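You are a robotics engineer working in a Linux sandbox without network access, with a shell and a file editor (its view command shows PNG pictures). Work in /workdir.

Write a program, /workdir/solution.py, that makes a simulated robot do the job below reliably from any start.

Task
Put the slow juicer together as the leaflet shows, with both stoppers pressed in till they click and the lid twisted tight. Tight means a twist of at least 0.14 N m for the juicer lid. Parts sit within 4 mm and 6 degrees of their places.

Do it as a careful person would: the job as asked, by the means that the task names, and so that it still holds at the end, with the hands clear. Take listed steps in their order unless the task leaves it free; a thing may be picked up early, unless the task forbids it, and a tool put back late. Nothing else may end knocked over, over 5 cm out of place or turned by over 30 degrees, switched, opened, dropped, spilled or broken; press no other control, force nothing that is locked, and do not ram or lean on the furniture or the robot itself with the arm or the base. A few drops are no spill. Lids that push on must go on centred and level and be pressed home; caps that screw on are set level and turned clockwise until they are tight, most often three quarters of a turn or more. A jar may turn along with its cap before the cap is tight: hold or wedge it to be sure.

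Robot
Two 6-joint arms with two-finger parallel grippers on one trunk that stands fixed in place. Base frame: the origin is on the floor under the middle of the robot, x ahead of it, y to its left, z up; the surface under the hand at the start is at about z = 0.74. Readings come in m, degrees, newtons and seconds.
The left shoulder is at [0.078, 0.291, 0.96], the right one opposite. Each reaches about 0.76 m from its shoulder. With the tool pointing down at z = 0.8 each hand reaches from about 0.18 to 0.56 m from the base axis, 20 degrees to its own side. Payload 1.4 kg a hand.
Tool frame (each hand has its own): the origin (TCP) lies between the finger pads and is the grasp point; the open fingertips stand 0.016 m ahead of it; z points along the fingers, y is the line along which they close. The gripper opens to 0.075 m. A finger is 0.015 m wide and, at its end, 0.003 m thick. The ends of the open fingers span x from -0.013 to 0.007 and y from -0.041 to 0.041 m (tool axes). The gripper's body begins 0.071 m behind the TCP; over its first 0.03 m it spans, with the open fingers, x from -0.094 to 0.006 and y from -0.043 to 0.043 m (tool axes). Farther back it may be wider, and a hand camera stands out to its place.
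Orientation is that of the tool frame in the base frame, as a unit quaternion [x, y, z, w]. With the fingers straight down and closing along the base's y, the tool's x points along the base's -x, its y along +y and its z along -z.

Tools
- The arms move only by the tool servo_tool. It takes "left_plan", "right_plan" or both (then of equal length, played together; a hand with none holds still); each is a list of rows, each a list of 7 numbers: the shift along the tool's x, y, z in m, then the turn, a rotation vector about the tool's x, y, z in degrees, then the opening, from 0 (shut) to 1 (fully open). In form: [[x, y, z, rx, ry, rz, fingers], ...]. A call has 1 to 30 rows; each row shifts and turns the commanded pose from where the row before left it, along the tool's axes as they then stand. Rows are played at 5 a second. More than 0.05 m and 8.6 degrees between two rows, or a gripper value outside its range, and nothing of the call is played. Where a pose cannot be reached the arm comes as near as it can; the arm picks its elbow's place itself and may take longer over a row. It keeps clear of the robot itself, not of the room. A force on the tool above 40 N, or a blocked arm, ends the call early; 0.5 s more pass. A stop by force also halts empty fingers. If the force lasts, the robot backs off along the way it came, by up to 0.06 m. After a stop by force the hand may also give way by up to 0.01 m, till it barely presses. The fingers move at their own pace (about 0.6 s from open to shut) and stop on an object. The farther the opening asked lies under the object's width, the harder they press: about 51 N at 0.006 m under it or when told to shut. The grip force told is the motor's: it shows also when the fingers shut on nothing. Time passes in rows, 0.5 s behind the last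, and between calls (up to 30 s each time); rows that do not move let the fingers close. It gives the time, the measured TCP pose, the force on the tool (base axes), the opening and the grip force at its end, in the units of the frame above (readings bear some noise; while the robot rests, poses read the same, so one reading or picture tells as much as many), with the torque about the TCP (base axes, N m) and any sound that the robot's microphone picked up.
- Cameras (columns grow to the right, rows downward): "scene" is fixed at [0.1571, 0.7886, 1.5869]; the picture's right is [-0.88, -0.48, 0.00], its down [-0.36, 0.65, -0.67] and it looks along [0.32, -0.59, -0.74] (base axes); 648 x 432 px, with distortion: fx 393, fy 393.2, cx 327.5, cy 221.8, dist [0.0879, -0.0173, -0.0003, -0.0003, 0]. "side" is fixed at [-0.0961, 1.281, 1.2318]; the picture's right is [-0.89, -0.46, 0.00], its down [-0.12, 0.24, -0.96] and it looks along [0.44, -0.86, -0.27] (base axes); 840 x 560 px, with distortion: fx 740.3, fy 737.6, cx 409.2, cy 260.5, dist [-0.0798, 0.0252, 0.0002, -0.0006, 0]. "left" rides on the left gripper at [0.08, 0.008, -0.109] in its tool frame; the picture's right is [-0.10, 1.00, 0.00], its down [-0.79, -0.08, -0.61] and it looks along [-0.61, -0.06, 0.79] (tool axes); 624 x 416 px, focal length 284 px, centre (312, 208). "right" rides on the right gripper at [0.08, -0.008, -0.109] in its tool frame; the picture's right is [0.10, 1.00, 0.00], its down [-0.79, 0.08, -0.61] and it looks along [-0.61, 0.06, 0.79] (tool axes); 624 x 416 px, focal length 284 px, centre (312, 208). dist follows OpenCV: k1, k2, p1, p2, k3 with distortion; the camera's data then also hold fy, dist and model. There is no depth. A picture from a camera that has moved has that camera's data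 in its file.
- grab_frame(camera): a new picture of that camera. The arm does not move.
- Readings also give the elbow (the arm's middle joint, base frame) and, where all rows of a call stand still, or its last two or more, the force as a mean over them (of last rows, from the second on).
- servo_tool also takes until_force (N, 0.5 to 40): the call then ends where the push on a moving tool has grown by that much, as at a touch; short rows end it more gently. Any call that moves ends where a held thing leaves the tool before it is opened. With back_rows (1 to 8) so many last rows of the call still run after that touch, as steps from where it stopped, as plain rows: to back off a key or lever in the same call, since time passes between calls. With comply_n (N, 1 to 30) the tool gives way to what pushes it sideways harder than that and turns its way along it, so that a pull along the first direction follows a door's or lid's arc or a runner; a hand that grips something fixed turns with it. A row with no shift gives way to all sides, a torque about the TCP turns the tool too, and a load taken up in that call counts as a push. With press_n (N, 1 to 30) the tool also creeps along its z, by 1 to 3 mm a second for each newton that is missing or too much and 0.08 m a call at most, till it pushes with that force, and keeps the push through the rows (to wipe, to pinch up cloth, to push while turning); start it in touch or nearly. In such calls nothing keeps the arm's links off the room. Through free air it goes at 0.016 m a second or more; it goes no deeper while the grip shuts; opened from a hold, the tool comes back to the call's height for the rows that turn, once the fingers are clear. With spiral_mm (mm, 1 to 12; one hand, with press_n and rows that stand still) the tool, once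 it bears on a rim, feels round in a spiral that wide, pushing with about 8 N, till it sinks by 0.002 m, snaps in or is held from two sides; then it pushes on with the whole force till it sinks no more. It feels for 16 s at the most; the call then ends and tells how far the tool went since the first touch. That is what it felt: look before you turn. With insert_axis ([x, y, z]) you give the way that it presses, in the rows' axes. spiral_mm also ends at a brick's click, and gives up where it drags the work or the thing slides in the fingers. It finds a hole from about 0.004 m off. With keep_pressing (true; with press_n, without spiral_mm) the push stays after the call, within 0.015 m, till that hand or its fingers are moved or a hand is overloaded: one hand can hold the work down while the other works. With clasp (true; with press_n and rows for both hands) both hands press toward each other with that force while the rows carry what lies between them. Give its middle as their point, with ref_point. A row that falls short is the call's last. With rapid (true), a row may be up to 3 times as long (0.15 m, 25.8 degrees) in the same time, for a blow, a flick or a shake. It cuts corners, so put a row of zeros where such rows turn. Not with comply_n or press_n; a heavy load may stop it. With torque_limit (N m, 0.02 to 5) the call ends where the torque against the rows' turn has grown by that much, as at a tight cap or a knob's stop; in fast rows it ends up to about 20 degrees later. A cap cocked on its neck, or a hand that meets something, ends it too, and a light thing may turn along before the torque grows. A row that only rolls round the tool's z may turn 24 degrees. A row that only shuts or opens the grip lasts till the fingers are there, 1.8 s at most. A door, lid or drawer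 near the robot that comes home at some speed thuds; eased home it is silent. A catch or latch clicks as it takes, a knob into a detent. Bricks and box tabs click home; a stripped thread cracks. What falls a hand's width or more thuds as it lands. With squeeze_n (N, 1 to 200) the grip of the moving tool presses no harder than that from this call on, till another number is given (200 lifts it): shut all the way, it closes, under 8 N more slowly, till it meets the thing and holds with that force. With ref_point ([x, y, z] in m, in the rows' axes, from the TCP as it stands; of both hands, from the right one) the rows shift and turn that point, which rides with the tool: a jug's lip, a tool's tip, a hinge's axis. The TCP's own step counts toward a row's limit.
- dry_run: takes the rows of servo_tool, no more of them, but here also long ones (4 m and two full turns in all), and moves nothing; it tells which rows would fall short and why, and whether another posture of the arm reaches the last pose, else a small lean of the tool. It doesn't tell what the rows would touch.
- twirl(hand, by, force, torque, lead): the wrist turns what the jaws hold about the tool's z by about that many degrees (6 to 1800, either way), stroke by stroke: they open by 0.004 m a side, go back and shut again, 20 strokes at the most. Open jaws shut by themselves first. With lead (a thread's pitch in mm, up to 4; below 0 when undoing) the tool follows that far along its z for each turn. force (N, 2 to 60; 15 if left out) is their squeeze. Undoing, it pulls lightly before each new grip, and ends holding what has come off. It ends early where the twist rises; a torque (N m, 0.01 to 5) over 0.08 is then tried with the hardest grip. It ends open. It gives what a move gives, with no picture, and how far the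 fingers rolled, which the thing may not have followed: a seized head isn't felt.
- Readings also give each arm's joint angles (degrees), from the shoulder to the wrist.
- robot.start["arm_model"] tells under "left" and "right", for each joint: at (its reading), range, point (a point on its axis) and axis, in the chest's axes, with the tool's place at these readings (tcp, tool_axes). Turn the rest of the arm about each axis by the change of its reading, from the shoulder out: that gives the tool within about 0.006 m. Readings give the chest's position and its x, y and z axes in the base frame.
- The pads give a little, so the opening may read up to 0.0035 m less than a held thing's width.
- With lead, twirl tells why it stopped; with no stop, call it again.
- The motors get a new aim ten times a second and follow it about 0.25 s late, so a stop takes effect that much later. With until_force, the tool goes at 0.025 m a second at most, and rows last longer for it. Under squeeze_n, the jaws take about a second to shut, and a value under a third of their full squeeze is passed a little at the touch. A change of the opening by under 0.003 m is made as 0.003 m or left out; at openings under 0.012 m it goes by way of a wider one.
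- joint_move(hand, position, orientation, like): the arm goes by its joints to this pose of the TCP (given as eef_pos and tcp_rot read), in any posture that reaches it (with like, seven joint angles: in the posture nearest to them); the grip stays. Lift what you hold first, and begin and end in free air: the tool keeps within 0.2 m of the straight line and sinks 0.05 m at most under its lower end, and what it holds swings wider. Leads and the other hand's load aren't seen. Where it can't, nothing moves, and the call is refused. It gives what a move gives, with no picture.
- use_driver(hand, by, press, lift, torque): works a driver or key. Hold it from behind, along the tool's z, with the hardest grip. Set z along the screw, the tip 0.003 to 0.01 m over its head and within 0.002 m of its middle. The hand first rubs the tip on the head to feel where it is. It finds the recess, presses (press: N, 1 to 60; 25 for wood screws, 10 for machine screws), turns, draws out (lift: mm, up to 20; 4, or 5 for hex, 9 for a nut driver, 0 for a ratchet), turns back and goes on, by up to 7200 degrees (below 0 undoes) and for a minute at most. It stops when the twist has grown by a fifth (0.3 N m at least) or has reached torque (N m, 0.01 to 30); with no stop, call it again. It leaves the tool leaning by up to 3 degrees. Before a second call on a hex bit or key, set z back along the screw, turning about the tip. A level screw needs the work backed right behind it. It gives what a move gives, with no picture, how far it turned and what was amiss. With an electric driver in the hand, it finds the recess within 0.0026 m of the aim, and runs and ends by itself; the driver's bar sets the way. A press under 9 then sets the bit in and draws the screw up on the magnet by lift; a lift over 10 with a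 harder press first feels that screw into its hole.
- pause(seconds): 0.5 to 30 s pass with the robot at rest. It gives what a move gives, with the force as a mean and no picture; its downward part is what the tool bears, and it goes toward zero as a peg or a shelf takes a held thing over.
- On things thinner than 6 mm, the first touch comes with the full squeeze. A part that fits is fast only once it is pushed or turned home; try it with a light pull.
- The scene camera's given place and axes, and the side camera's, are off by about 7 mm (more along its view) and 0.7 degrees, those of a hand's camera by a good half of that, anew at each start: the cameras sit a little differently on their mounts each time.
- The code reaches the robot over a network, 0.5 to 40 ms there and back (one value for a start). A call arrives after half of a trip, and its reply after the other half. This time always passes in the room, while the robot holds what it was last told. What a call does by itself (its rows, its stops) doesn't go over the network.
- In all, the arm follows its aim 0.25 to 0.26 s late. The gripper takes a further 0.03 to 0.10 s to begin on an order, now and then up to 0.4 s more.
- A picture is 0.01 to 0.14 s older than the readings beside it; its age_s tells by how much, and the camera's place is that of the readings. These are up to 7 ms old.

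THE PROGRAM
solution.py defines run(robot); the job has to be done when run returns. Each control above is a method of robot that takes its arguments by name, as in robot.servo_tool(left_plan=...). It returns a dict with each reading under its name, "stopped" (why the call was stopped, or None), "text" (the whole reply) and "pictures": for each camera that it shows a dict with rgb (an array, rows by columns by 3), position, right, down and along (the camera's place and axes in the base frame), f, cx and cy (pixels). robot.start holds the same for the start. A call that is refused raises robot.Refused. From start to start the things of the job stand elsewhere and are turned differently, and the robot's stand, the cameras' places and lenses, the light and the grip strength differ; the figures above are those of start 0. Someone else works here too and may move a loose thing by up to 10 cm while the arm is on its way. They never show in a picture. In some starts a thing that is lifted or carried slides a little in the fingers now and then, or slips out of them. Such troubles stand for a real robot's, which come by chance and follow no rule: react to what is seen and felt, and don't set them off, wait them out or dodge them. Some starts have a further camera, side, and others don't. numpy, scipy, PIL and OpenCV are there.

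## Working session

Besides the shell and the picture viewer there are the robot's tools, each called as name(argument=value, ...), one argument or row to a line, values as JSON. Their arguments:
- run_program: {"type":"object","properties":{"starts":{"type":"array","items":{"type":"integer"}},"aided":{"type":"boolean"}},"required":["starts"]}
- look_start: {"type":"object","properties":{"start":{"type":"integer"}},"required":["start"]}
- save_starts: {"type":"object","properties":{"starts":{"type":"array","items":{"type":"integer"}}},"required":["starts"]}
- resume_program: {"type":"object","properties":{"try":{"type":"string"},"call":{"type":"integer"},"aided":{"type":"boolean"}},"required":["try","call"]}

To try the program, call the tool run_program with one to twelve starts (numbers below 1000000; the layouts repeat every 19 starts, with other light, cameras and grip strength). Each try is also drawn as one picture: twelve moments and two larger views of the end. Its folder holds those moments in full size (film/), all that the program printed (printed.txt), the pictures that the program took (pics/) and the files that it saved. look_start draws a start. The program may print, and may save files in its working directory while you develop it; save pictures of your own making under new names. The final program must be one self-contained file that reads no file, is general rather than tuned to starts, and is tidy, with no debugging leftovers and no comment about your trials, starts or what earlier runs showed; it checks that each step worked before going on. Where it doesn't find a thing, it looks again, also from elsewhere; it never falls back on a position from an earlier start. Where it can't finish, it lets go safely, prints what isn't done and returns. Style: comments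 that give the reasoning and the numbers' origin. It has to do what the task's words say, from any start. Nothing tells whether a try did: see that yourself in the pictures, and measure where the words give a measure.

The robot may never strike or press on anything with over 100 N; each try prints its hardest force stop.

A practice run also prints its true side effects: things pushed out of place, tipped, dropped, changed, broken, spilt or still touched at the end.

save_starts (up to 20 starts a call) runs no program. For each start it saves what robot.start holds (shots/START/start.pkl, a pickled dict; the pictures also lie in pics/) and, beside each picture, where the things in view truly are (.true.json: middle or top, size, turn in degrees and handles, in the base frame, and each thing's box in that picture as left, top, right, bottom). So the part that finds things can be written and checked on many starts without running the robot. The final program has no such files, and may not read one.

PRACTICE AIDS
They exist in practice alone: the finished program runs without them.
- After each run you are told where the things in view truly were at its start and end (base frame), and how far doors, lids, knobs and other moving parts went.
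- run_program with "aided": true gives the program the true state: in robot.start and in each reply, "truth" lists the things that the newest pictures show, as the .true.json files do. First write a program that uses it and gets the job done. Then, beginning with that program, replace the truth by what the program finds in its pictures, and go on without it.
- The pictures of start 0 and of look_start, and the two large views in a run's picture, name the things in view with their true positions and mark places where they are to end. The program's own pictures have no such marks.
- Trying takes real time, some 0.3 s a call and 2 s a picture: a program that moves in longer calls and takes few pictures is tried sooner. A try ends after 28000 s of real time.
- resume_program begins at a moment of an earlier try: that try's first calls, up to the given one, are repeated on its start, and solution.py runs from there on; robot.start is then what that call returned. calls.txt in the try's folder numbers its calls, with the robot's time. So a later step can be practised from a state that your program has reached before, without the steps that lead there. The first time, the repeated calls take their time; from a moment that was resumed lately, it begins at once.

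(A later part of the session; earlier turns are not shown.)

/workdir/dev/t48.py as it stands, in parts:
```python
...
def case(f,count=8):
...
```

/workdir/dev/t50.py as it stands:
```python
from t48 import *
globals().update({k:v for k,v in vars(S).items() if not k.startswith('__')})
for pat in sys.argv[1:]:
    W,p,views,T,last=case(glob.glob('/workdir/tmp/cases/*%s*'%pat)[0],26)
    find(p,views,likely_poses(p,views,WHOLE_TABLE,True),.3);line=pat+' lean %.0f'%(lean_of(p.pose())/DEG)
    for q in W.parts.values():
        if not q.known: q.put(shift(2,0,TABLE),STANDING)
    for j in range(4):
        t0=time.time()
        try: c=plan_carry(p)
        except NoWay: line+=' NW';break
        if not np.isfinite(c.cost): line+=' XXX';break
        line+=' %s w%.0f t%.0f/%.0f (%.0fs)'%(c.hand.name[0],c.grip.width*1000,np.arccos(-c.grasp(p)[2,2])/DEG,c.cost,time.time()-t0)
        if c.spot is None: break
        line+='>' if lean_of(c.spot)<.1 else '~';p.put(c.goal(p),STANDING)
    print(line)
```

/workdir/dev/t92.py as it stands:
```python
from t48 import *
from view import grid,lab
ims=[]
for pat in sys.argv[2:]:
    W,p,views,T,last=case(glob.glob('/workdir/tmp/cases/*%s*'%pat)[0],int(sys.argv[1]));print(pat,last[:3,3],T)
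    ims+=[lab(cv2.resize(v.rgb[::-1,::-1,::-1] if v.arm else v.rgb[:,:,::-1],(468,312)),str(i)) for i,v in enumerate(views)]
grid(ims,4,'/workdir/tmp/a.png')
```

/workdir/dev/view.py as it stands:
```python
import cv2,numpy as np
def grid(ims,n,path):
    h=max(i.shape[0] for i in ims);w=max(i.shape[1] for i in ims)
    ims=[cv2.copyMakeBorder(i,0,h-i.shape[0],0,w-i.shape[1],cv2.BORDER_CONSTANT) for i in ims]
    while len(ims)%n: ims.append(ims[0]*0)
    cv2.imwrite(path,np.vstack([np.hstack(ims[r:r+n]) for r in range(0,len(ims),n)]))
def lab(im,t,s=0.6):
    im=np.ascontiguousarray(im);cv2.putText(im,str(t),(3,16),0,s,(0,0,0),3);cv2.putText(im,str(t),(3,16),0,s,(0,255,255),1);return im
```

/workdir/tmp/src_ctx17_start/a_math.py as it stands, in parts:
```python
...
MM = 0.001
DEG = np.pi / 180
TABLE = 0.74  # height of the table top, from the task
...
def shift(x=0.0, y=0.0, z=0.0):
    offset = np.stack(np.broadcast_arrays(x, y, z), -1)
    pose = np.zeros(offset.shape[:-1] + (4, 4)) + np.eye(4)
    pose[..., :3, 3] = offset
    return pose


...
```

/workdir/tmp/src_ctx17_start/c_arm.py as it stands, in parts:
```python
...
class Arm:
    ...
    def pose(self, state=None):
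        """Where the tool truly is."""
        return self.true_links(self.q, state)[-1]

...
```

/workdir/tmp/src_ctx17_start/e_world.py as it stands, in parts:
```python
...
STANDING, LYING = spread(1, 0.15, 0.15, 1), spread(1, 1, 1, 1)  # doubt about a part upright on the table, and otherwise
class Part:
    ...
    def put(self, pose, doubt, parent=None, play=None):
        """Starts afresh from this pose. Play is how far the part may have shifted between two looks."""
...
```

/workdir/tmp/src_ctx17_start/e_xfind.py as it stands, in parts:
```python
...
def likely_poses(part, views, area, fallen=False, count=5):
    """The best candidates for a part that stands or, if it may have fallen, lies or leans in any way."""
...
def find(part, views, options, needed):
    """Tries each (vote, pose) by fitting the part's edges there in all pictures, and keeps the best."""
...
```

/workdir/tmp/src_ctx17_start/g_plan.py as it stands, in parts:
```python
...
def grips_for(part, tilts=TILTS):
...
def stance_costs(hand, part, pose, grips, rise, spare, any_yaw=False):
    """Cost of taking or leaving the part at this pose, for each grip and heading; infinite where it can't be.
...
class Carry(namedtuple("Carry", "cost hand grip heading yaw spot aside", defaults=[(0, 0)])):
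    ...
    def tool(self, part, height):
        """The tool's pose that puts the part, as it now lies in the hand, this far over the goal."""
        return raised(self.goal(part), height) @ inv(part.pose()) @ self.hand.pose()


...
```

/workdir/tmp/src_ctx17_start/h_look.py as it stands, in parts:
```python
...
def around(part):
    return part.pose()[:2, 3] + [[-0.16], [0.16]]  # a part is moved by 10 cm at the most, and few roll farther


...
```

```bash
cd /workdir && cat src/b_shapes.py | sed -n 1,260p
```

```text
# ---------------------------------------------------------------------------
# Shapes. They serve to predict edges in a picture and to keep clear of things.
# ---------------------------------------------------------------------------

# Brightness and two colour differences, so that a coloured edge stands out from a shadow's.
OPPONENT = np.array([[1 / 3, 1 / 3, 1 / 3], [0.7, -0.7, 0], [0.35, 0.35, -0.7]])
# The paints as the cameras show them (red, green, blue) where the table reads 0.5.
GREY, BLACK, RED, ORANGE, GREEN, WHITE, BROWN, MESH, STEEL, CLEAR = range(10)
PAINT = np.array([(.5, .5, .5), (.2, .2, .2), (.58, .14, .14), (.85, .5, .14), (.22, .55, .24),
                  (.82, .82, .79), (.42, .25, .14), (.42, .43, .45), (.4, .4, .4), (.5, .53, .52)]) @ OPPONENT.T


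class Shape:
    """Turned surfaces and boxes, given in mm from the middle of the thing's foot."""
    CELL = 0.5 * MM
    FAR = 0.1  # distances are worked out up to this far

    def __init__(self, lean=0, yaws=(0,), margin=0):
        self.cones, self.boxes, self.notches, self.fields = [], [], [], {}
        self.radius = self.height = 0.0
        self.stance = turn(X, -lean * DEG)  # how it stands on the table
        self.yaws = np.array(yaws) * DEG  # the turns at which it looks different
        self.margin = margin * MM  # how much farther the arms, but for their cameras, keep off it

    def lathe(self, paint, *profile, x=0, sharp=True):
        """Turns a line of (radius, height) points about an upright axis. Only sharp ones give edges."""
        points = np.array(profile) * MM
        self.cones += [(x * MM, *a, *b, paint, sharp) for a, b in zip(points, points[1:])]
        self.radius = max(self.radius, abs(x) * MM + points[:, 0].max())
        self.height = max(self.height, points[:, 1].max())
        return self

    def box(self, paint, *spans):
        corners = np.sort(np.transpose(spans), 0) * MM
        self.boxes.append((corners, paint))
        self.radius = max(self.radius, norm(abs(corners[:, :2]).max(0)))
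        self.height = max(self.height, corners[1, 2])
        return self

    def notch(self, *spans):
        self.notches.append(np.sort(np.transpose(spans), 0) * MM)
        return self

    def in_notch(self, points):
        inside = np.zeros(len(points), bool)
        for low, high in self.notches:
            inside |= np.all((points > low) & (points < high), -1)
        return inside

    def ball(self):
        return np.array([0, 0, self.height / 2]), np.hypot(self.radius, self.height / 2)

    @cached_property
    def skin(self):
        """Points about a centimetre apart on all turned surfaces and box edges."""
        points = [self.outline(np.array([1.0, 0, 0]), 0.01)[0]]
        for x, r0, z0, r1, z1, _, sharp in self.cones:
            for r, z in np.linspace((r0, z0), (r1, z1), int(abs(z1 - z0) / 0.015) + 2)[1:-1 if sharp else None]:
                angle = np.arange(0, 2 * np.pi, 0.012 / max(r, MM))
                points.append(np.c_[x + r * np.cos(angle), r * np.sin(angle), np.full(len(angle), z)])
        return np.vstack(points)

    @cached_property
    def corners(self):
        bounds = np.array([self.skin.min(0) - self.margin, self.skin.max(0) + self.margin])
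        return np.array([bounds[pick, range(3)] for pick in np.ndindex(2, 2, 2)])

    @cached_property
    def level(self):
        """Its pose on the table with its axis level. From there it tips onto one of its sides."""
        skin = apply(turn(X, -np.pi / 2), self.skin)
        return shift(0, -skin[:, Y].mean(), -skin[:, Z].min()) @ turn(X, -np.pi / 2)

    @cached_property
    def falls(self):
        """Its other ways to lie on the table: on each side of its outline that has its middle over it."""
        profile = np.array([cone[1:5] for cone in self.cones if cone[0] == 0]).reshape(-1, 2)
        hull, middle, poses = footprint(np.r_[profile, profile * [-1, 1]])[:, 0], self.skin.mean(0), []
        for a, b in zip(hull, np.roll(hull, -1, 0)):
            along = unit(b - a)
            if a[0] > 0 and b[1] > 0 and -3 * MM < (middle[1:] - a) @ along < norm(b - a) + 3 * MM:
                pose = turn(X, -np.arctan2(along[1], along[0]))
                pose = shift(0, -apply(pose, middle)[Y], -apply(pose, (0, *a))[Z]) @ pose
                poses += [pose @ turn(Z, roll) for roll in (self.yaws[::2] if along[1] else [0])]
        return [pose for pose in poses if apply(pose, self.skin)[:, Z].min() > -2 * MM]

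    def cast(self, eye, rays):
        """Depth, paint, upward share of the normal and face number of each ray's first opaque hit."""
        hits = np.tile([np.inf, GREY, 0, -1], (len(rays), 1))

        def take(depth, valid, paint, upward, face):
            i = np.flatnonzero(valid & (depth > 0) & (depth < hits[:, 0]))
            if self.notches:
                i = i[~self.in_notch(eye + rays[i] * depth[i, None])]
            for column, value in enumerate((depth, paint, upward, face)):
                hits[i, column] = value[i] if np.ndim(value) else value

        dx, dy, dz = rays.T
        with np.errstate(all="ignore"):
            for face, (x, r0, z0, r1, z1, paint, _) in enumerate(self.cones):
                ex, ey = eye[0] - x, eye[1]
                if paint == CLEAR:
                    continue
                if z0 == z1:
                    t = (z0 - eye[2]) / dz
                    r = np.hypot(ex + t * dx, ey + t * dy)
                    take(t, (r - r0) * (r - r1) <= 0, paint, np.sign(eye[2] - z0), face)
                    continue
                slope = (r1 - r0) / (z1 - z0)
                r_eye, dr = r0 + slope * (eye[2] - z0), slope * dz
                a, b = dx * dx + dy * dy - dr * dr, ex * dx + ey * dy - r_eye * dr
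                root = np.sqrt(b * b - a * (ex * ex + ey * ey - r_eye * r_eye))
                for sign in (-1, 1):
                    t = (sign * root - b) / a
                    z = eye[2] + t * dz
                    take(t, (z - z0) * (z - z1) <= 0, paint, sign * slope / np.hypot(1, slope), face)
            for k, (corners, paint) in enumerate(self.boxes):
                t = (corners[:, None] - eye) / rays
                enter, axis = t.min(0).max(1), t.min(0).argmax(1)
                take(enter, enter < t.max(0).min(1), paint, -np.sign(dz) * (axis == Z), 100 + 3 * k + axis)
        return hits

    def outline(self, eye, spacing):
        """Points, tangents and paints along all rims, box edges and the sides as seen from the eye."""
        pieces, rims = [], {}

        def line(a, b, paint):
            n = int(np.ceil(norm(b - a) / spacing))
            points = a + np.outer((np.arange(n) + 0.5) / n, b - a)
            pieces.append(np.c_[points, np.tile([*unit(b - a), paint], (n, 1))])

        for x, r0, z0, r1, z1, paint, sharp in self.cones:
            if not sharp:
                continue
            rims.setdefault((x, r0, z0), paint)
            rims.setdefault((x, r1, z1), paint)
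            if z0 != z1:
                cosine = (r0 + (r1 - r0) / (z1 - z0) * (eye[2] - z0)) / np.hypot(eye[0] - x, eye[1])
                for sign in (-1, 1) if abs(cosine) < 0.95 else ():
                    angle = np.arctan2(eye[1], eye[0] - x) + sign * np.arccos(cosine)
                    out = np.array([np.cos(angle), np.sin(angle), 0])
                    line([x, 0, z0] + r0 * out, [x, 0, z1] + r1 * out, paint)
        for (x, r, z), paint in rims.items():
            angle = np.linspace(0, 2 * np.pi, int(np.ceil(2 * np.pi * r / spacing)), endpoint=False)
            c, s, one = np.cos(angle), np.sin(angle), np.ones_like(angle)
            pieces.append(np.c_[x + r * c, r * s, z * one, -s, c, 0 * one, paint * one])
        for corners, paint in self.boxes:
            for pick in np.ndindex(2, 2, 2):
                for axis in np.flatnonzero(np.array(pick) == 0):
                    start = corners[pick, range(3)]
                    line(start, np.where(np.arange(3) == axis, corners[1], start), paint)
        table = np.vstack(pieces)
        table = table[~self.in_notch(table[:, :3])]
        return table[:, :3], table[:, 3:6], table[:, 6].astype(int)

    def distance(self, points):
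        """How far the points are from the surface; turned surfaces are looked up by radius and height."""
        if self.cones and not self.fields:
            size = ((np.array([self.height + 2 * self.FAR, self.radius + self.FAR])) / self.CELL).astype(int)
            for axis in {cone[0] for cone in self.cones}:
                drawing = np.ones(size, np.uint8)
                for _, *ends, _, _ in (cone for cone in self.cones if cone[0] == axis):
                    cells = np.round((np.reshape(ends, (2, 2)) + [0, self.FAR]) / self.CELL).astype(int)
                    cv2.line(drawing, *map(tuple, cells.tolist()), 0)
                drawing = cv2.morphologyEx(drawing, cv2.MORPH_OPEN, np.ones((9, 9)))  # fills the walls
                self.fields[axis] = cv2.distanceTransform(drawing, cv2.DIST_L2, 5) * self.CELL
        nearest = np.full(len(points), self.FAR + self.margin)
        for axis, field in self.fields.items():
            row = np.clip((points[:, 2] + self.FAR) / self.CELL + 0.5, 0, field.shape[0] - 1)
            column = np.minimum(np.hypot(points[:, 0] - axis, points[:, 1]) / self.CELL + 0.5, field.shape[1] - 1)
            nearest = np.minimum(nearest, field[row.astype(int), column.astype(int)])
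        for (low, high), _ in self.boxes:
            nearest = np.minimum(nearest, norm(points - np.clip(points, low, high), axis=1))
        return nearest


def make_shapes():
    """The parts' sizes, from fitting these very shapes to close pictures of them from all sides."""
    def cup(paint):
        return (Shape().lathe(paint, (25.1, 0), (28.5, 85), (25.45, 85))
                .lathe(paint, (25.45, 85), (22.5, 3), (0, 3), sharp=False))

    # On base and bowl, -x is the pulp side with the wide spout and +x the juice side.
    base = (Shape(yaws=range(0, 180, 10)).box(BLACK, (-134, 134), (-68.8, 68.8), (0, 9.9))
            .lathe(RED, (59.7, 9.9), (59.7, 116.2))
            .lathe(BLACK, (59.7, 116.2), (59.7, 131.9), (55.5, 131.9), (55.5, 125), (6.9, 125))
            .lathe(STEEL, (6.9, 125), (6.9, 135.2), (5.2, 135.2), (5.2, 157), (0, 157)))
    bowl = (Shape(yaws=range(0, 180, 10)).lathe(CLEAR, (54, 0), (54, 58), (51.2, 58))
            .lathe(CLEAR, (51.2, 58), (51.2, 3), (9, 3), sharp=False))
    cage = (Shape(yaws=range(0, 180, 20)).lathe(WHITE, (49.3, 53), (49.3, 66), (45.3, 66), (45.3, 53), (49.3, 53))
            .lathe(WHITE, (49.4, 0), (49.4, 7.8), (44.3, 7.8), (44.3, 0), (49.4, 0)))
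    for side, spout in ((-1, 16.7), (1, 11.6)):
        base.lathe(BLACK, (31.4, 9.9), (31.4, 15.9), (27.4, 15.9), (27.4, 9.9), x=98.6 * side)
        base.notch((40 * side, 70 * side), (-spout - 2.5, spout + 2.5), (125.3, 140))
        bowl.box(BLACK, (53 * side, 99.4 * side), (-spout, spout), (0, 18.9))
        bowl.lathe(BLACK, (11.9, 18.9), (11.9, 27.3), (8.1, 27.3), (8.1, 18.9), x=79.9 * side)
        cage.box(WHITE, (45.2 * side, 48.3 * side), (-3.9, 3.9), (7.8, 53))
        cage.box(ORANGE, (-3.9, 3.9), (45.2 * side, 48.3 * side), (7.8, 53))
    return {
        "base": base, "bowl": bowl, "cage": cage, "pulp cup": cup(BLACK), "juice cup": cup(CLEAR),
        "sieve": (Shape().lathe(MESH, (18.3, 0), (20.6, 13.8))
                  .lathe(GREEN, (20.6, 13.8), (29, 13.8), (29, 25), (25.2, 25), (20.5, 13.9))
                  .lathe(MESH, (20.5, 13.9), (17.3, 1), (0, 1), sharp=False)),
        "seal": Shape().lathe(ORANGE, (13.9, 0), (13.9, 7.6), (7.7, 7.6), (7.7, 0)),
        "screen": (Shape().lathe(BLACK, (29.4, 0), (29.4, 5)).lathe(MESH, (29.4, 5), (42.9, 63.9))
                   .lathe(BLACK, (42.9, 63.9), (43, 78), (39.3, 78))
                   .lathe(BLACK, (39.3, 78), (39.3, 63.9), (27.4, 5), (16, 5), sharp=False)),
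        "auger": (Shape().lathe(BROWN, (20.8, 0), (20.8, 5))
                  .lathe(BROWN, (20.8, 5), (29, 45), (27, 54), (8.8, 68), sharp=False)
                  .lathe(BROWN, (8.8, 68), (8.8, 86), (7, 88), (0, 88))),
        "stopper": Shape().lathe(ORANGE, (7, 0), (7, 6.3), (11.5, 6.3), (11.5, 18.3), (10.45, 20), (0, 20)),
        "lid": (Shape().lathe(BLACK, (58, 0), (58, 12.7), (54.1, 12.7), (54.1, 0))
                .lathe(CLEAR, (50.7, 12.7), (50.7, 39.7), (21.2, 57.8), (21.2, 105), (18, 105))),
        "hopper": (Shape().lathe(RED, (25, 0), (25, 15.4), (42.3, 33.3), (42.3, 44), (38.6, 44))
                   .lathe(RED, (38.6, 44), (38.6, 35), (19, 15.4), (19, 0), sharp=False)),
        "pusher": Shape().lathe(BLACK, (16.6, 0), (16.6, 52), (21.9, 52), (21.9, 55.5), (11.8, 55.5),
                                (11.8, 91.2), (8.9, 96), (0, 96)),
        # The leaflet leans back and faces the robot. Its black panel tells it from the walls.
        "leaflet": (Shape(lean=30, yaws=range(-130, -49, 5)).box(WHITE, (-210, 210), (0, 4), (4, 306))
                    .box(BLACK, (87, 195), (-0.5, 0), (23, 80)).box(RED, (123, 159), (-1, 0), (34, 70))
                    .box(BLACK, (-5, 42), (-0.5, 0), (24, 62)).box(RED, (-176, -146), (-0.5, 0), (48, 70))),
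        # The robot's own slab and mast, measured in the room cameras' pictures, from table height.
        # The arm's own guard halts it about 2 cm before them.
        "stand": (Shape(margin=20).box(BLACK, (-85, 155), (-435, 435), (58, 130))
                  .box(BLACK, (-85, -15), (-35, 35), (130, 900))),
    }


SHAPES = make_shapes()


# A way to hold a part, in mm: the width between the pads, the height of the fingertips' lowest point, the radius of
# the wall that is pinched (0: across the whole part) and how far the pads go past the part's middle.
Hold = namedtuple("Hold", "width lowest wall past", defaults=(0, 0))
# Of several holds the first is the surest; the later ones are for the end of the reach or for tight places.
CUP_HOLDS = [Hold(56.5, 63), Hold(3, 70, wall=26.8), Hold(56.5, 70, past=-4), Hold(3, 76.5, wall=26.8),
             Hold(56.5, 77, past=-3)]
SIEVE_HOLDS = [Hold(57.6, 15), Hold(57.6, 15.5, past=-4)]
BOWL_HOLDS = [Hold(3, 39, wall=52.6), Hold(3, 44, wall=52.6, past=-4), Hold(3, 48, wall=52.6, past=-4)]
SEAL_HOLDS = [Hold(24.5, 1, past=1), Hold(24.5, 2.5, past=2)]
RING_HOLDS = [Hold(4, 11.5, wall=29.4)]  # the low rings on the base's tray
STOPPER_HOLDS = [Hold(23.4, 9.5), Hold(23.4, 10.5, past=4)]  # 3 mm over the collar, which would take the push

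# One step of the leaflet, in mm. The part ends on a support, at (x, z) in that one's axes. On its way down it has
# to be over everything at "over" and centred at "entry" above that seat; at "rest" it stops unless it is pushed or
# turned. Its turn on the seat counts up to "period" degrees. The squeeze is in N.
Step = namedtuple("Step", "support x z over entry rest period squeeze holds")
STEPS = {
    "pulp cup": Step("base", -98.6, 12, 4, 4, 0, 10, 20, CUP_HOLDS),
    "juice cup": Step("base", 98.6, 12, 4, 4, 0, 10, 20, CUP_HOLDS),
    "sieve": Step("juice cup", 0, 71.2, 14, 2, 0, 10, 20, SIEVE_HOLDS),
    "bowl": Step("base", 0, 125, 32, 32, 0, 360, 40, BOWL_HOLDS),
    "seal": Step("base", 0, 129, 55, 29, 23, 10, 3, SEAL_HOLDS),  # more squeeze would press it oval
    "cage": Step("bowl", 0, 4, 55, 55, 0, 180, 30, [Hold(4, 56.5, wall=47.3)]),
    "screen": Step("bowl", 0, 4, 66, 29, 0, 10, 30, [Hold(3.7, 69.5, wall=41.1)]),  # the fingers open over the cage
    "auger": Step("base", 0, 137, 70, 21, 15, 10, 40, [Hold(17.6, 71)]),
    "pulp stopper": Step("bowl", -79.9, 21.3, 6.3, 6.3, 2, 10, 40, STOPPER_HOLDS),
    "juice stopper": Step("bowl", 79.9, 21.3, 6.3, 6.3, 2, 10, 40, STOPPER_HOLDS),
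    "lid": Step("bowl", 0, 50, 50, 20, 4, 10, 30, [Hold(42.4, 78)]),
```

```bash
cd /workdir && cat src/i_job.py; cd dev; time python3 t48.py 077_start251_0450 8 -v; python3 t92.py 8 077_start251_0450
```

```text
# ---------------------------------------------------------------------------
# Taking, carrying and leaving a part.
# ---------------------------------------------------------------------------

# How far a part may shift as the fingers shut or open, and between two looks on its seat.
IN_HAND, SEATED = spread(1.5, 1.5, 1.5, 1.5), spread(1, 1, 1, 1)


def confirm(hand, part):
    """Updates a standing part's pose from the hand's camera, which may also show that it has gone."""
    fit = hand.look(part)
    if fit.support > 15 and not fit.good and fit.quality < 0.38:  # any edges at all: a bare place gives up to 0.31
        raise Lost(f"the {part.name} isn't where it was")


def confirm_turn(hand, cage):
    """From afar the cage's thin bars hardly show, and its rings fit at any turn. So all turns are tried from near."""
    before, view = cage.pose(), cage.world.view(hand.name)
    find(cage, [view], [(0, before @ turn(Z, yaw * DEG)) for yaw in range(-80, 81, 20)], SURE)
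    cage.known = True
    if abs(yaw_of(inv(before) @ cage.pose())) > 10 * DEG:
        raise Trouble("the cage has been turned")


def inspect(hand, part):
    """Finds how a part has come to rest, from other sides if the hand's first picture shows too little of it."""
    world, others = part.world, look_round(part, part.pose(), 0.14, 3)
    fits = (world.study(view, part) for view in chain([world.view(hand.name)], others))
    wanted = 3 if part.name == "juice cup" else 1  # one picture leaves the clear cup's range in doubt by 4 mm
    if not list(islice((fit for fit in fits if fit.good and fit.support > 20), wanted)):
        raise Lost(f"the {part.name} isn't where it was put")


def confirm_held(hand, part):
    """Updates a held part's pose. It may have slid a good way, or out of the fingers."""
    if hand.gap < NO_GAP:
        raise Dropped(f"the {part.name} isn't in the fingers")
    if not hand.look(part).good:
        hand.world.fit_part(hand.world.view(hand.name), part, 7)


def approach(part, carry, spare):
    """Brings the open hand to where it is to grip."""
    hand = carry.hand
    if not np.isfinite(carry.cost):
        raise NoWay(f"no hand can take the {part.name} to its place")
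    go_to(hand.other, *PARKED)
    hand.opening = opening_for(carry.grip, spare)
    hand.travel(hand.joints_for(backed_off(carry.grasp(part), 50 * MM))[0])
    # Someone may move the part up to the last moment, so there is a look before each move and before the grip.
    confirm(hand, part)
    check_table(hand)
    if part.name == "cage":
        confirm_turn(hand, part)
    for distances in (24,), (9, 0):
        for distance in distances:
            hand.steer(backed_off(carry.grasp(part), distance * MM))
        confirm(hand, part)
    if hand.line_up(carry.grasp(part), 1.5 * MM) > 4 * MM:
        raise Trouble(f"the {hand.name} hand doesn't get to the {part.name}")


def shut_on(part, carry, squeeze):
    hand, opening = carry.hand, carry.hand.opening
    with suppress(Trouble):  # stopped or not, the gap tells whether the part is held
        hand.fingers(0, squeeze_n=squeeze)
        if hand.gap > carry.grip.width + 3 * MM:  # a light squeeze can't drag the fingertips over the table
            hand.slide(raised(carry.grasp(part), 1.5 * MM))
    if hand.gap < NO_GAP or not -4 * MM < hand.gap - carry.grip.width < 5 * MM:  # the pads give by up to 3.5 mm
        hand.fingers(opening)
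        raise Lost(f"the fingers have missed the {part.name}")


def take(part, carry):
    hand = carry.hand
    approach(part, carry, spare_for(part))
    shut_on(part, carry, part.step.squeeze)
    part.put(part.pose(), IN_HAND, hand)
    hand.load = part


def descend(part, carry, rest):
    """Lowers the held part to that height over its goal. False if it is held up sooner.

    The force reading is mostly friction, so a touch is told by the tool staying behind. In steps of 6 mm the
    soft arm then presses with some 10 N."""
    start, end = carry.height(part), rest - 1.5 * MM
    for height in np.linspace(start, end, int(np.ceil(abs(start - end) / (6 * MM))) + 1)[1:]:
        carry.hand.slide(carry.tool(part, height))
        if carry.height(part) > height + 4 * MM:
            carry.hand.wiggle()
            if carry.height(part) > height + 4 * MM:
                break
    confirm_held(carry.hand, part)
    return carry.height(part) < rest + 2.5 * MM and lean_of(inv(carry.goal(part)) @ straightened(part)) < 8 * DEG


# Where a part is tried if it is held up on a rim, in mm ahead of and beside where its seat is seen.
# The fits leave up to 2 mm across the camera's view and twice that along it.
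TRIES = [(0, 0)] + sorted(((0.9 * i, 1.8 * j) for i in range(-6, 7) for j in (-1, 0, 1) if (i + j) % 2 == 0),
                          key=lambda place: np.hypot(place[0] / 2, place[1]))[:15]


def bring(part, carry):
    """Lifts the held part, carries it to its goal and lowers it there; on its seat, also pushes or turns it home."""
    hand, step = carry.hand, part.step
    over, entry, rest = np.array([step.over, step.entry, step.rest] if carry.spot is None else [20, 3, 0]) * MM
    hand.back_off(lift_for(part), raised)
    confirm_held(hand, part)
    hand.travel(hand.joints_for(carry.tool(part, over + 15 * MM))[0])
    confirm_held(hand, part)
    check_table(hand)
    hand.steer(carry.tool(part, entry + 11 * MM))
    pushes = 0
    for ahead, beside in np.array(TRIES) * MM:
        x, y = hand.pose()[:2, Y]
        attempt = carry._replace(aside=(ahead * y + beside * x, beside * y - ahead * x))
        hand.steer(attempt.tool(part, entry + 7 * MM))
        confirm_held(hand, part)
        if hand.line_up(attempt.tool(part, entry + 3 * MM), 1 * MM, level=True) > 5 * MM:
            break  # something holds the hand off
        if not descend(part, attempt, rest):
            entry = min(entry, carry.height(part))
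            part.world.shake()
        elif carry.spot is not None or finish(part, carry):
            return
        else:
            pushes += 1
        hand.back_off(6 * MM, raised)
        if pushes == 3:  # then the grip is more likely at fault than the place
            break
    raise Trouble(f"the {part.name} doesn't go down")


def let_go(part, carry):
    hand, pose = carry.hand, part.pose()
    hand.relax()
    hand.fingers(opening_for(carry.grip, 5 * MM))
    hand.load = None
    if carry.spot is None:
        part.world.shake()
        lean = max(1.5, 1 * MM / part.shape.ball()[1] / DEG)  # on a small part, a millimetre is several degrees
        part.put(pose, spread(1.5, 2.5, lean, 1.5), part.world.parts[part.step.support], SEATED)
    elif lean_of(carry.spot) > 20 * DEG:
        part.put(pose, 3 * LYING, play=LYING)
    else:
        part.put(shift(*pose[:2, 3], TABLE) @ turn(Z, yaw_of(pose)), spread(2, 0.15, 0.15, 2), play=STANDING)


# ---------------------------------------------------------------------------
# The parts that need more than setting down.
# ---------------------------------------------------------------------------

def push_seal_home(part, carry):
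    """The seal is tight all the way down the shaft. Pushed off its middle it cocks, so it stays in the grip."""
    hand = carry.hand
    hand.fingers(0, squeeze_n=30)
    if hand.gap < 22 * MM:  # it is squashed flat unless it is on the shaft
        hand.fingers(0, squeeze_n=part.step.squeeze)
        return False
    part.put(straightened(part), IN_HAND, hand)  # from here on the shaft guides it
    for force in 6, 10, 14, 20, 26, 32:
        hand.slide(carry.tool(part, max(carry.height(part) - 8 * MM, 0)), pace=4 * MM, push=(0, 0, -force))
        if hand.force[Z] > 25:  # the most that a push fit takes
            break
    hand.fingers(0, squeeze_n=12)  # now it can swivel between the pads, and the push lays it flat on the bowl's floor
    return True


def click_stopper(part, carry):
    """Pushed straight down, a spout tips the bowl from 11 N on. So the push leans toward the bowl's foot, and
    the sideways share comes first, as it has to take up the bowl's play."""
    world, hand = part.world, carry.hand
    clicks, inward = world.clicks, unit((world.parts["bowl"].pose() - seat_of(part))[:3, 3] * [1, 1, 0])
    for across, down in (8, 4), (10, 11), (11, 16), (13, 21), (16, 26), (19, 32):
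        hand.slide(carry.tool(part, 0), pace=3 * MM, push=across * inward - [0, 0, down])
        part.done = world.clicks > clicks
        if part.done or norm(hand.force) > 30:
            break
    return part.done


def strokes(part, carry, stride, count):
    """Turns the held part clockwise under a light push and yields at each stride; regrips where the arm ends."""
    hand = carry.hand
    grasp = inv(shift(*part.pose()[:3, 3])) @ hand.pose()
    part.put(part.pose(), IN_HAND, part.world.parts[part.step.support])

    def tool(angle):
        return shift(*part.pose()[:3, 3]) @ turn(Z, -angle) @ grasp

    def farthest(angle, way):
        """The angle up to which the hand can turn that way, with some room left for new estimates."""
        angles = angle + way * np.arange(2, 41) * 5 * DEG
        q, room = hand.joints_for(tool(angles))
        free = (room > 3 * DEG) & (hand.clearance(q, opening_for(carry.grip, 5 * MM)) > 1 * MM)
        return np.r_[angle, angles][np.cumprod(free).sum()]

    first = 0
    for _ in range(count):
        last = farthest(first, 1)
        angles = np.linspace(first, last, int(np.ceil((last - first) / stride)) + 1)
        for angle, advance in zip(angles, np.diff(angles, prepend=first)):
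            hand.slide(tool(angle), push=(0, 0, -6))  # enough to keep the loose bowl from rocking
            part.turned += advance
            yield
        hand.relax()
        hand.fingers(opening_for(carry.grip, 5 * MM))
        first = farthest(last, -1)
        hand.play(hand.aim_for(tool(last + (first - last) * share)) for share in eased((last - first) / (5 * DEG)))
        hand.look(part)
        hand.line_up(tool(first), 1.5 * MM)
        hand.fingers(0, squeeze_n=part.step.squeeze)


def key_auger(part, carry):
    """The auger's socket is a hexagon: it drops onto the shaft once in 60 degrees."""
    hand, top = carry.hand, carry.hand.pose()[Z, 3]
    grasp = part.pose()[:3, 3] - hand.pose()[:3, 3]
    for _ in strokes(part, carry, 7 * DEG, 4):
        if hand.pose()[Z, 3] < top - 4 * MM:
            part.put(raised(part.pose(), hand.pose()[Z, 3] + grasp[Z] - part.pose()[Z, 3]), IN_HAND, hand)
            carry = carry._replace(yaw=yaw_of(inv(seat_of(part)) @ part.pose()))
            descend(part, carry, 0)
            hand.slide(carry.tool(part, 0), push=(0, 0, -10))
            return True
    raise Trouble("the auger doesn't drop onto the shaft")


def tighten_lid(part, carry):
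    """The thread runs at under 0.1 N m for half a turn and then ends hard.

    Beyond that the fingers slip on the chute and tip the bowl, hence the short strides and the stop at once."""
    hand, binding = carry.hand, 0
    for _ in strokes(part, carry, 8 * DEG, 10):
        twist = hand.torque + np.cross(hand.pose()[:3, 3] - part.pose()[:3, 3], hand.force)
        # The 0.14 N m asked for, and the joints' friction of up to 0.15 N m that the reading may include.
        hard = twist[Z] > 0.38
        if hard and part.turned > 135 * DEG:
            part.done = True
            return True
        binding = binding + 1 if hard else 0
        if binding == 3:
            raise Trouble("the lid binds before the end of its thread")
    raise Trouble("the lid doesn't get tight")


FINISH = {"seal": push_seal_home, "auger": key_auger, "pulp stopper": click_stopper, "juice stopper": click_stopper,
          "lid": tighten_lid}
FELT = ("pulp stopper", "juice stopper", "lid")  # a picture can't tell that these are home


def finish(part, carry):
    """Pushes or turns a part home if it needs that. False if it doesn't go in here."""
    if part.name in FINISH:
        if not FINISH[part.name](part, carry):
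            return False
        # Under such a load the arm bends by up to a centimetre, which its readings don't show.
        height = 0 if part.done else max(offset_of(part)[Z], 0)
        part.put(raised(seat_of(part), height), IN_HAND, carry.hand)
    return True

    0.42 [3 4 6] lean 57/180 -> [-1  1  0] lean 58/180 Q0.00 0.15/14 0.16/24 0.37/23 0.04/14 0.00/0 0.00/0 0.08/19 0.19/22
    0.42 [0 0 1] lean 27/180 -> [-2  2 -1] lean 1/180 Q0.00 0.46/33 0.44/31 0.46/28 0.40/30 0.19/12 0.28/17 0.40/39 0.45/37
    0.42 [2 6 2] lean 45/180 -> [2 6 2] lean 45/180 Q0.00 0.20/15 0.00/0 0.15/20 0.20/28 0.00/0 0.00/0 0.17/37 0.16/20
    0.04 [ -23  174 -119] lean 90/180 -> [2 6 2] lean 45/180 Q0.00 0.18/15 0.00/0 0.09/20 0.19/28 0.00/0 0.00/0 0.16/37 0.13/20
    0.02 [ -18  174 -129] lean 0/180 -> [2 6 2] lean 45/180 Q0.00 0.18/15 0.00/0 0.09/20 0.19/28 0.00/0 0.00/0 0.16/37 0.13/20
    0.02 [ -18  174 -124] lean 0/180 -> [2 6 2] lean 45/180 Q0.00 0.18/15 0.00/0 0.09/20 0.19/28 0.00/0 0.00/0 0.16/37 0.13/20
    0.02 [ 154  159 -129] lean 0/180 -> [2 6 2] lean 45/180 Q0.00 0.11/15 0.00/0 0.09/20 0.19/28 0.00/0 0.00/0 0.16/37 0.13/20
    0.02 [ 154  159 -124] lean 0/180 -> [2 6 2] lean 45/180 Q0.00 0.11/15 0.00/0 0.09/20 0.19/28 0.00/0 0.00/0 0.16/37 0.13/20
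    0.02 [-128  142 -129] lean 0/180 -> [2 6 2] lean 45/180 Q0.00 0.18/15 0.00/0 0.09/20 0.18/28 0.00/0 0.00/0 0.16/37 0.13/20
    0.02 [-128  142 -124] lean 0/180 -> [2 6 2] lean 45/180 Q0.00 0.18/15 0.00/0 0.09/20 0.18/28 0.00/0 0.00/0 0.16/37 0.13/20
    0.02 [-126  169 -129] lean 0/180 -> [2 6 2] lean 45/180 Q0.00 0.18/15 0.00/0 0.09/20 0.18/28 0.00/0 0.00/0 0.16/37 0.13/20
    0.02 [-101 -118 -129] lean 0/180 -> [2 6 2] lean 45/180 Q0.00 0.11/15 0.00/0 0.09/20 0.18/28 0.00/0 0.00/0 0.16/37 0.13/20
077_start251_0450_seal True [-2  2 -1] lean 2/180 Q0.00 12 opts 3+4 s
077_start251_0450 [0.49 0.   0.96] {'name': 'shaft seal', 'centre': [0.465, -0.016, 0.873], 'size': [0.028, 0.027, 0.008], 'yaw': 156.0, 'tilt': 180, 'foot_top_z': [0.869, 0.877]}
real	0m8.816s
user	0m11.568s
sys	0m0.080s
```

View /workdir/tmp/a.png

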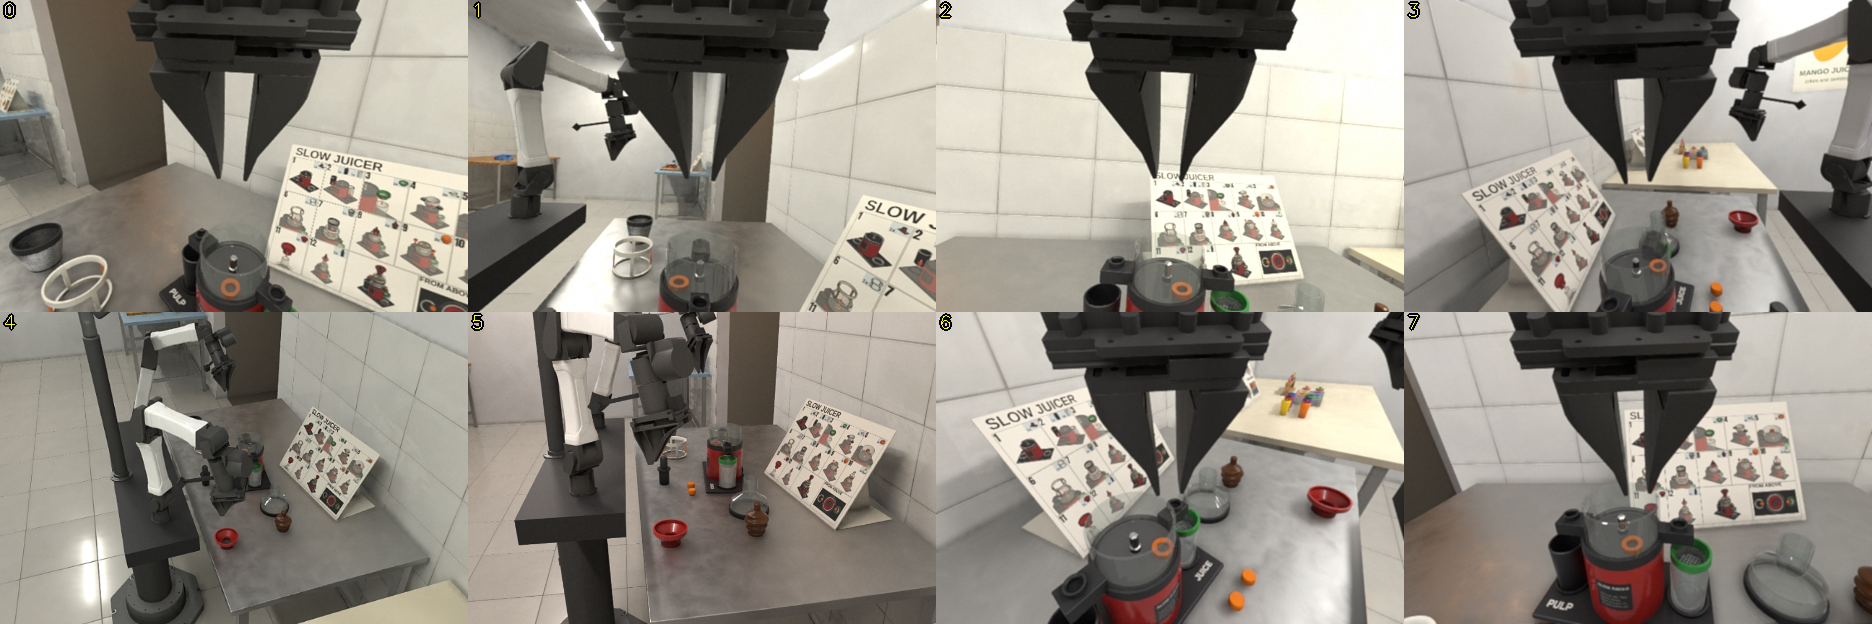

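```bash
cd /workdir && grep -n -i "seal" runs/077_start251/printed.txt | head -60 | cut -c1-220; cd dev; python3 t50.py 077_start251_0450 077_start252_0216 077_start250_0268; sed -n 260,300p ../src/b_shapes.py
```

```text
1:Giving up, as the lid is nowhere to be seen. Not done: seal, screen, lid, hopper, pusher
2:pulcup [81 FELL juice cup 2/11] <sought 97 juice cup> (sea-) juicup? juicup [181 FELL sieve 3/17] <sought 242 sieve at[> <sought 287 sieve at[347.> sie? sie [328 a part has slipped out of the fingers] <sought 344 bowl 
3:OFF seal[25.3 15.2  0. ] t180 y0; screen[ 129.2 -198.7 -129. ] t0 y0; lid[ 24.2  49.3 -14.3] t49 y0 | calls 3258 real 8796 cpu 1422
077_start251_0450 lean 0 XXX
077_start252_0216 lean 3 XXX
077_start250_0268 lean 90 NW
    "lid": Step("bowl", 0, 50, 50, 20, 4, 10, 30, [Hold(42.4, 78)]),
    "hopper": Step("lid", 0, 90, 15, 15, 0, 10, 30, [Hold(3.7, 34.5, wall=40.4)]),
    "pusher": Step("hopper", 0, -34, 78, 49, 0, 10, 30, [Hold(23.6, 76)]),
}
# A part that has fallen over may also be taken by its body or its foot.
FALLEN_HOLDS = {"auger": [Hold(55, 32)], "pusher": [Hold(33.2, 25)], "hopper": [Hold(50, 1)],
                "screen": [Hold(60, 1)], "cage": [Hold(5, -5, wall=46.9)], "lid": [Hold(3.9, -5, wall=56)],
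                **dict.fromkeys(("pulp cup", "juice cup"), [Hold(54, 40), Hold(52, 16)])}
TWISTED = ("auger", "lid")
# Half way home and leaning by less than so many degrees, these can't simply be lifted off again.
STICKING = {"seal": 20, "lid": 6}
```

```bash
cd /workdir && cat dev/t81.py dev/t85.py dev/t90.py dev/t91.py; cat dev/build.py
```

```text
# worlds for the failures of run 072
import sys,time,re;sys.path.insert(0,'/workdir/dev')
from build import load;from replay import *
S=load('aid','rec');globals().update({k:v for k,v in vars(S).items() if not k.startswith('__')})
def world_at(run,name):
    d=pickle.load(open(f'/workdir/runs/{run}/log.pkl','rb'))
    n=min(k for k,m in d['marks'].items() if next(x for x in STEPS if not m['parts'][x]['done'])==name)
    return at_call(S,run,n+1)[0]
def stand(W,**k):
    for n,(x,y,yaw) in k.items(): W.parts[n.replace('_',' ')].put(shift(x,y,TABLE)@turn(Z,yaw*DEG),STANDING)
def show(W):
    for n,p in W.parts.items(): print(n,p.pose()[:3,3].round(3)*1000,'%.0f'%(yaw_of(p.pose())/DEG),end='; ')
    print()
def chain_of(p,n=5):
    line='lean %.0f'%(lean_of(p.pose())/DEG)
    for j in range(n):
        t0=time.time()
        try: c=plan_carry(p)
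        except NoWay: line+=' NW';break
        if not np.isfinite(c.cost): line+=' XXX(%.0fs)'%(time.time()-t0);break
        line+=' %s w%.0f t%.0f/%.0f (%.0fs)'%(c.hand.name[0],c.grip.width*1000,np.arccos(-c.grasp(p)[2,2])/DEG,c.cost,time.time()-t0)
        if c.spot is None: break
        line+='>' if lean_of(c.spot)<.1 else '~%.0f'%(lean_of(c.spot)/DEG);line+=str((c.spot[:2,3]*100).round().astype(int));p.put(c.goal(p),STANDING)
    return line
if __name__=='__main__':
    W=world_at('068_start203','bowl');show(W)
    W=world_at('067_start206','hopper');show(W)
    for n,s in SHAPES.items():
        if n in STEPS or n=='stopper': print(n,sorted({round(lean_of(f)/DEG) for f in s.falls}))
# planner coverage of fallen poses
from t81 import *
run=sys.argv[1]
for name in sys.argv[2].split(','):
    shape=SHAPES['stopper' if 'stopper' in name else name];seen=set()
    for f in shape.falls:
        if round(lean_of(f)/DEG) in seen: continue
        seen.add(round(lean_of(f)/DEG))
        if len(sys.argv)>3 and round(lean_of(f)/DEG) not in eval(sys.argv[3]): continue
        for yaw in ((0,) if lean_of(f)>3 else (0,90,180,270)):
            W=world_at(run,name);p=W.parts[name];sp=free_spots(p,1)[0]
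            p.put(shift(*sp[:3,3])@turn(Z,yaw*DEG)@f,LYING);print(name,yaw,(sp[:2,3]*100).round(),chain_of(p),flush=True)
from t48 import *
fs=sorted(glob.glob('/workdir/tmp/cases/*'))[int(sys.argv[1])::2]
for f in fs:
    W,part,views,T,last=case(f,8);t0=time.time()
    opts=S.likely_poses(part,views,S.around(part),True)
    ok=S.find(part,views,opts,S.SURE)
    print(f[19:-4],ok,err(part,part.pose(),T) if ok else T and (T['centre'],T['tilt']),'%.0fs'%(time.time()-t0),flush=True)
from t48 import *
fs=sorted(glob.glob('/workdir/tmp/cases/*'))[int(sys.argv[1])::2]
for f in fs:
    W,part,views,T,last=case(f,12);t0=time.time()
    if T and T['centre'][2]<.5: continue
    opts=S.likely_poses(part,views,S.around(part),True)
    ok=S.find(part,views,opts,S.SURE)
    e=(S.apply(part.pose(),part.shape.ball()[0])-T['centre'])*1000 if T else np.zeros(3);sunk=(S.TABLE-S.apply(part.pose(),part.shape.skin)[:,2].min())*1000
    if not ok or sunk>1.5 or T and abs(S.lean_of(part.pose())/S.DEG-T['tilt'])>4:
        print(f[19:-4],ok,err(part,part.pose(),T) if ok else T and (T['centre'],T['tilt']),'sunk %.1f'%sunk,flush=True)
import sys,glob
def source(tail=None):
    s=''.join(open(f).read() for f in sorted(glob.glob('/workdir/src/?_*.py')))
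    for t in (tail or []):
        if '@' in t:
            import pickle,zlib,base64
            r,n=t.split('@');d=pickle.load(open(f'/workdir/runs/{r}/log.pkl','rb'));n=int(n);m=d['marks'][n];m['call']=n
            last=[e[2] for e in d['log'][:n] if 'left_eef_pos' in e[2]]
            m['start']={**d['start'],**(last[-1] if last else {}),'pictures':{k:None for k in d['start']['pictures']}};m['truth']=m['start'].get('truth')
            s+='\nMARK=%r\n'%base64.b64encode(zlib.compress(pickle.dumps(m)))
        else: s+='\n'+open(f'/workdir/dev/{t}.py').read()
    return s
def load(*tail):
    import types
    import os;t='/workdir/tmp/sol%d.tmp'%os.getpid();open(t,'w').write(source(tail));os.replace(t,'/workdir/tmp/sol.py');sys.path.insert(0,'/workdir/tmp');import sol;return sol
if __name__=='__main__':
    open('/workdir/solution.py','w').write(source(sys.argv[1:]).rstrip()+'\n');print(len(source(sys.argv[1:]).splitlines()),'lines')
```

```bash
cd /workdir/dev && cat > t93.py <<'E'
from t48 import *
globals().update({k:v for k,v in vars(S).items() if not k.startswith('__')})
def get(pat):
    W,p,views,T,last=case(glob.glob('/workdir/tmp/cases/*%s*'%pat)[0],12)
    print(find(p,views,likely_poses(p,views,around(p),True),.3),p.pose().round(3),T)
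    for q in W.parts.values():
        if not q.known: q.put(shift(2,0,TABLE),STANDING)
    return W,p
if __name__=='__main__':
  for pat in sys.argv[1:]:
    W,p=get(pat)
    grips=grips_for(p,np.arange(-175,180,5)*DEG)
    for h in W.arms:
      for spare in 9,5,3:
        c=stance_costs(h,p,p.pose(),grips,.04,spare*MM)
        print(h.name,spare,np.isfinite(c).sum(),[(round(grips[g].width*1000),round(np.arctan2(grips[g].tool[0,2],-grips[g].tool[2,2])/DEG),k*10,round(c[g,k],1)) for g,k in sorted(zip(*np.nonzero(np.isfinite(c))),key=lambda i:c[i])[:5]])
E
python3 t93.py 077_start251_0450 077_start252_0216 077_start250_0268 2>&1 | sed 's/np.float64//g;s/np.int64//g'; python3 t92.py 8 077_start250_0268
```

```text
True [[-0.48 -0.88 -0.01  0.46]
 [ 0.88 -0.48 -0.04 -0.01]
 [ 0.04 -0.03  1.    0.87]
 [ 0.    0.    0.    1.  ]] {'name': 'shaft seal', 'centre': [0.465, -0.016, 0.873], 'size': [0.028, 0.027, 0.008], 'yaw': 156.0, 'tilt': 180, 'foot_top_z': [0.869, 0.877]}
left 9 0 []
left 5 0 []
left 3 0 []
right 9 0 []
right 5 0 []
right 3 0 []
True [[ 1.    0.    0.05  0.18]
 [-0.    1.   -0.06 -0.04]
 [-0.05  0.06  1.    0.74]
 [ 0.    0.    0.    1.  ]] {'name': 'shaft seal', 'centre': [0.189, -0.045, 0.744], 'size': [0.028, 0.027, 0.008], 'yaw': 70.0, 'tilt': 180, 'foot_top_z': [0.74, 0.748]}
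left 9 0 []
left 5 0 []
left 3 0 []
right 9 0 []
right 5 0 []
right 3 0 []
True [[-0.2   0.08  0.98  0.61]
 [ 0.9  -0.37  0.22  0.23]
 [ 0.38  0.92  0.    0.79]
 [ 0.    0.    0.    1.  ]] {'name': 'juicer bowl', 'centre': [0.647, 0.234, 0.794], 'size': [0.2, 0.108, 0.058], 'yaw': 103.0, 'tilt': 90, 'foot_top_z': [0.706, 0.882]}
left 9 0 []
left 5 0 []
left 3 0 []
right 9 0 []
right 5 0 []
right 3 0 []
077_start250_0268 [0.57 0.28 1.02] {'name': 'juicer bowl', 'centre': [0.647, 0.234, 0.794], 'size': [0.2, 0.108, 0.058], 'yaw': 103.0, 'tilt': 90, 'foot_top_z': [0.706, 0.882]}
```

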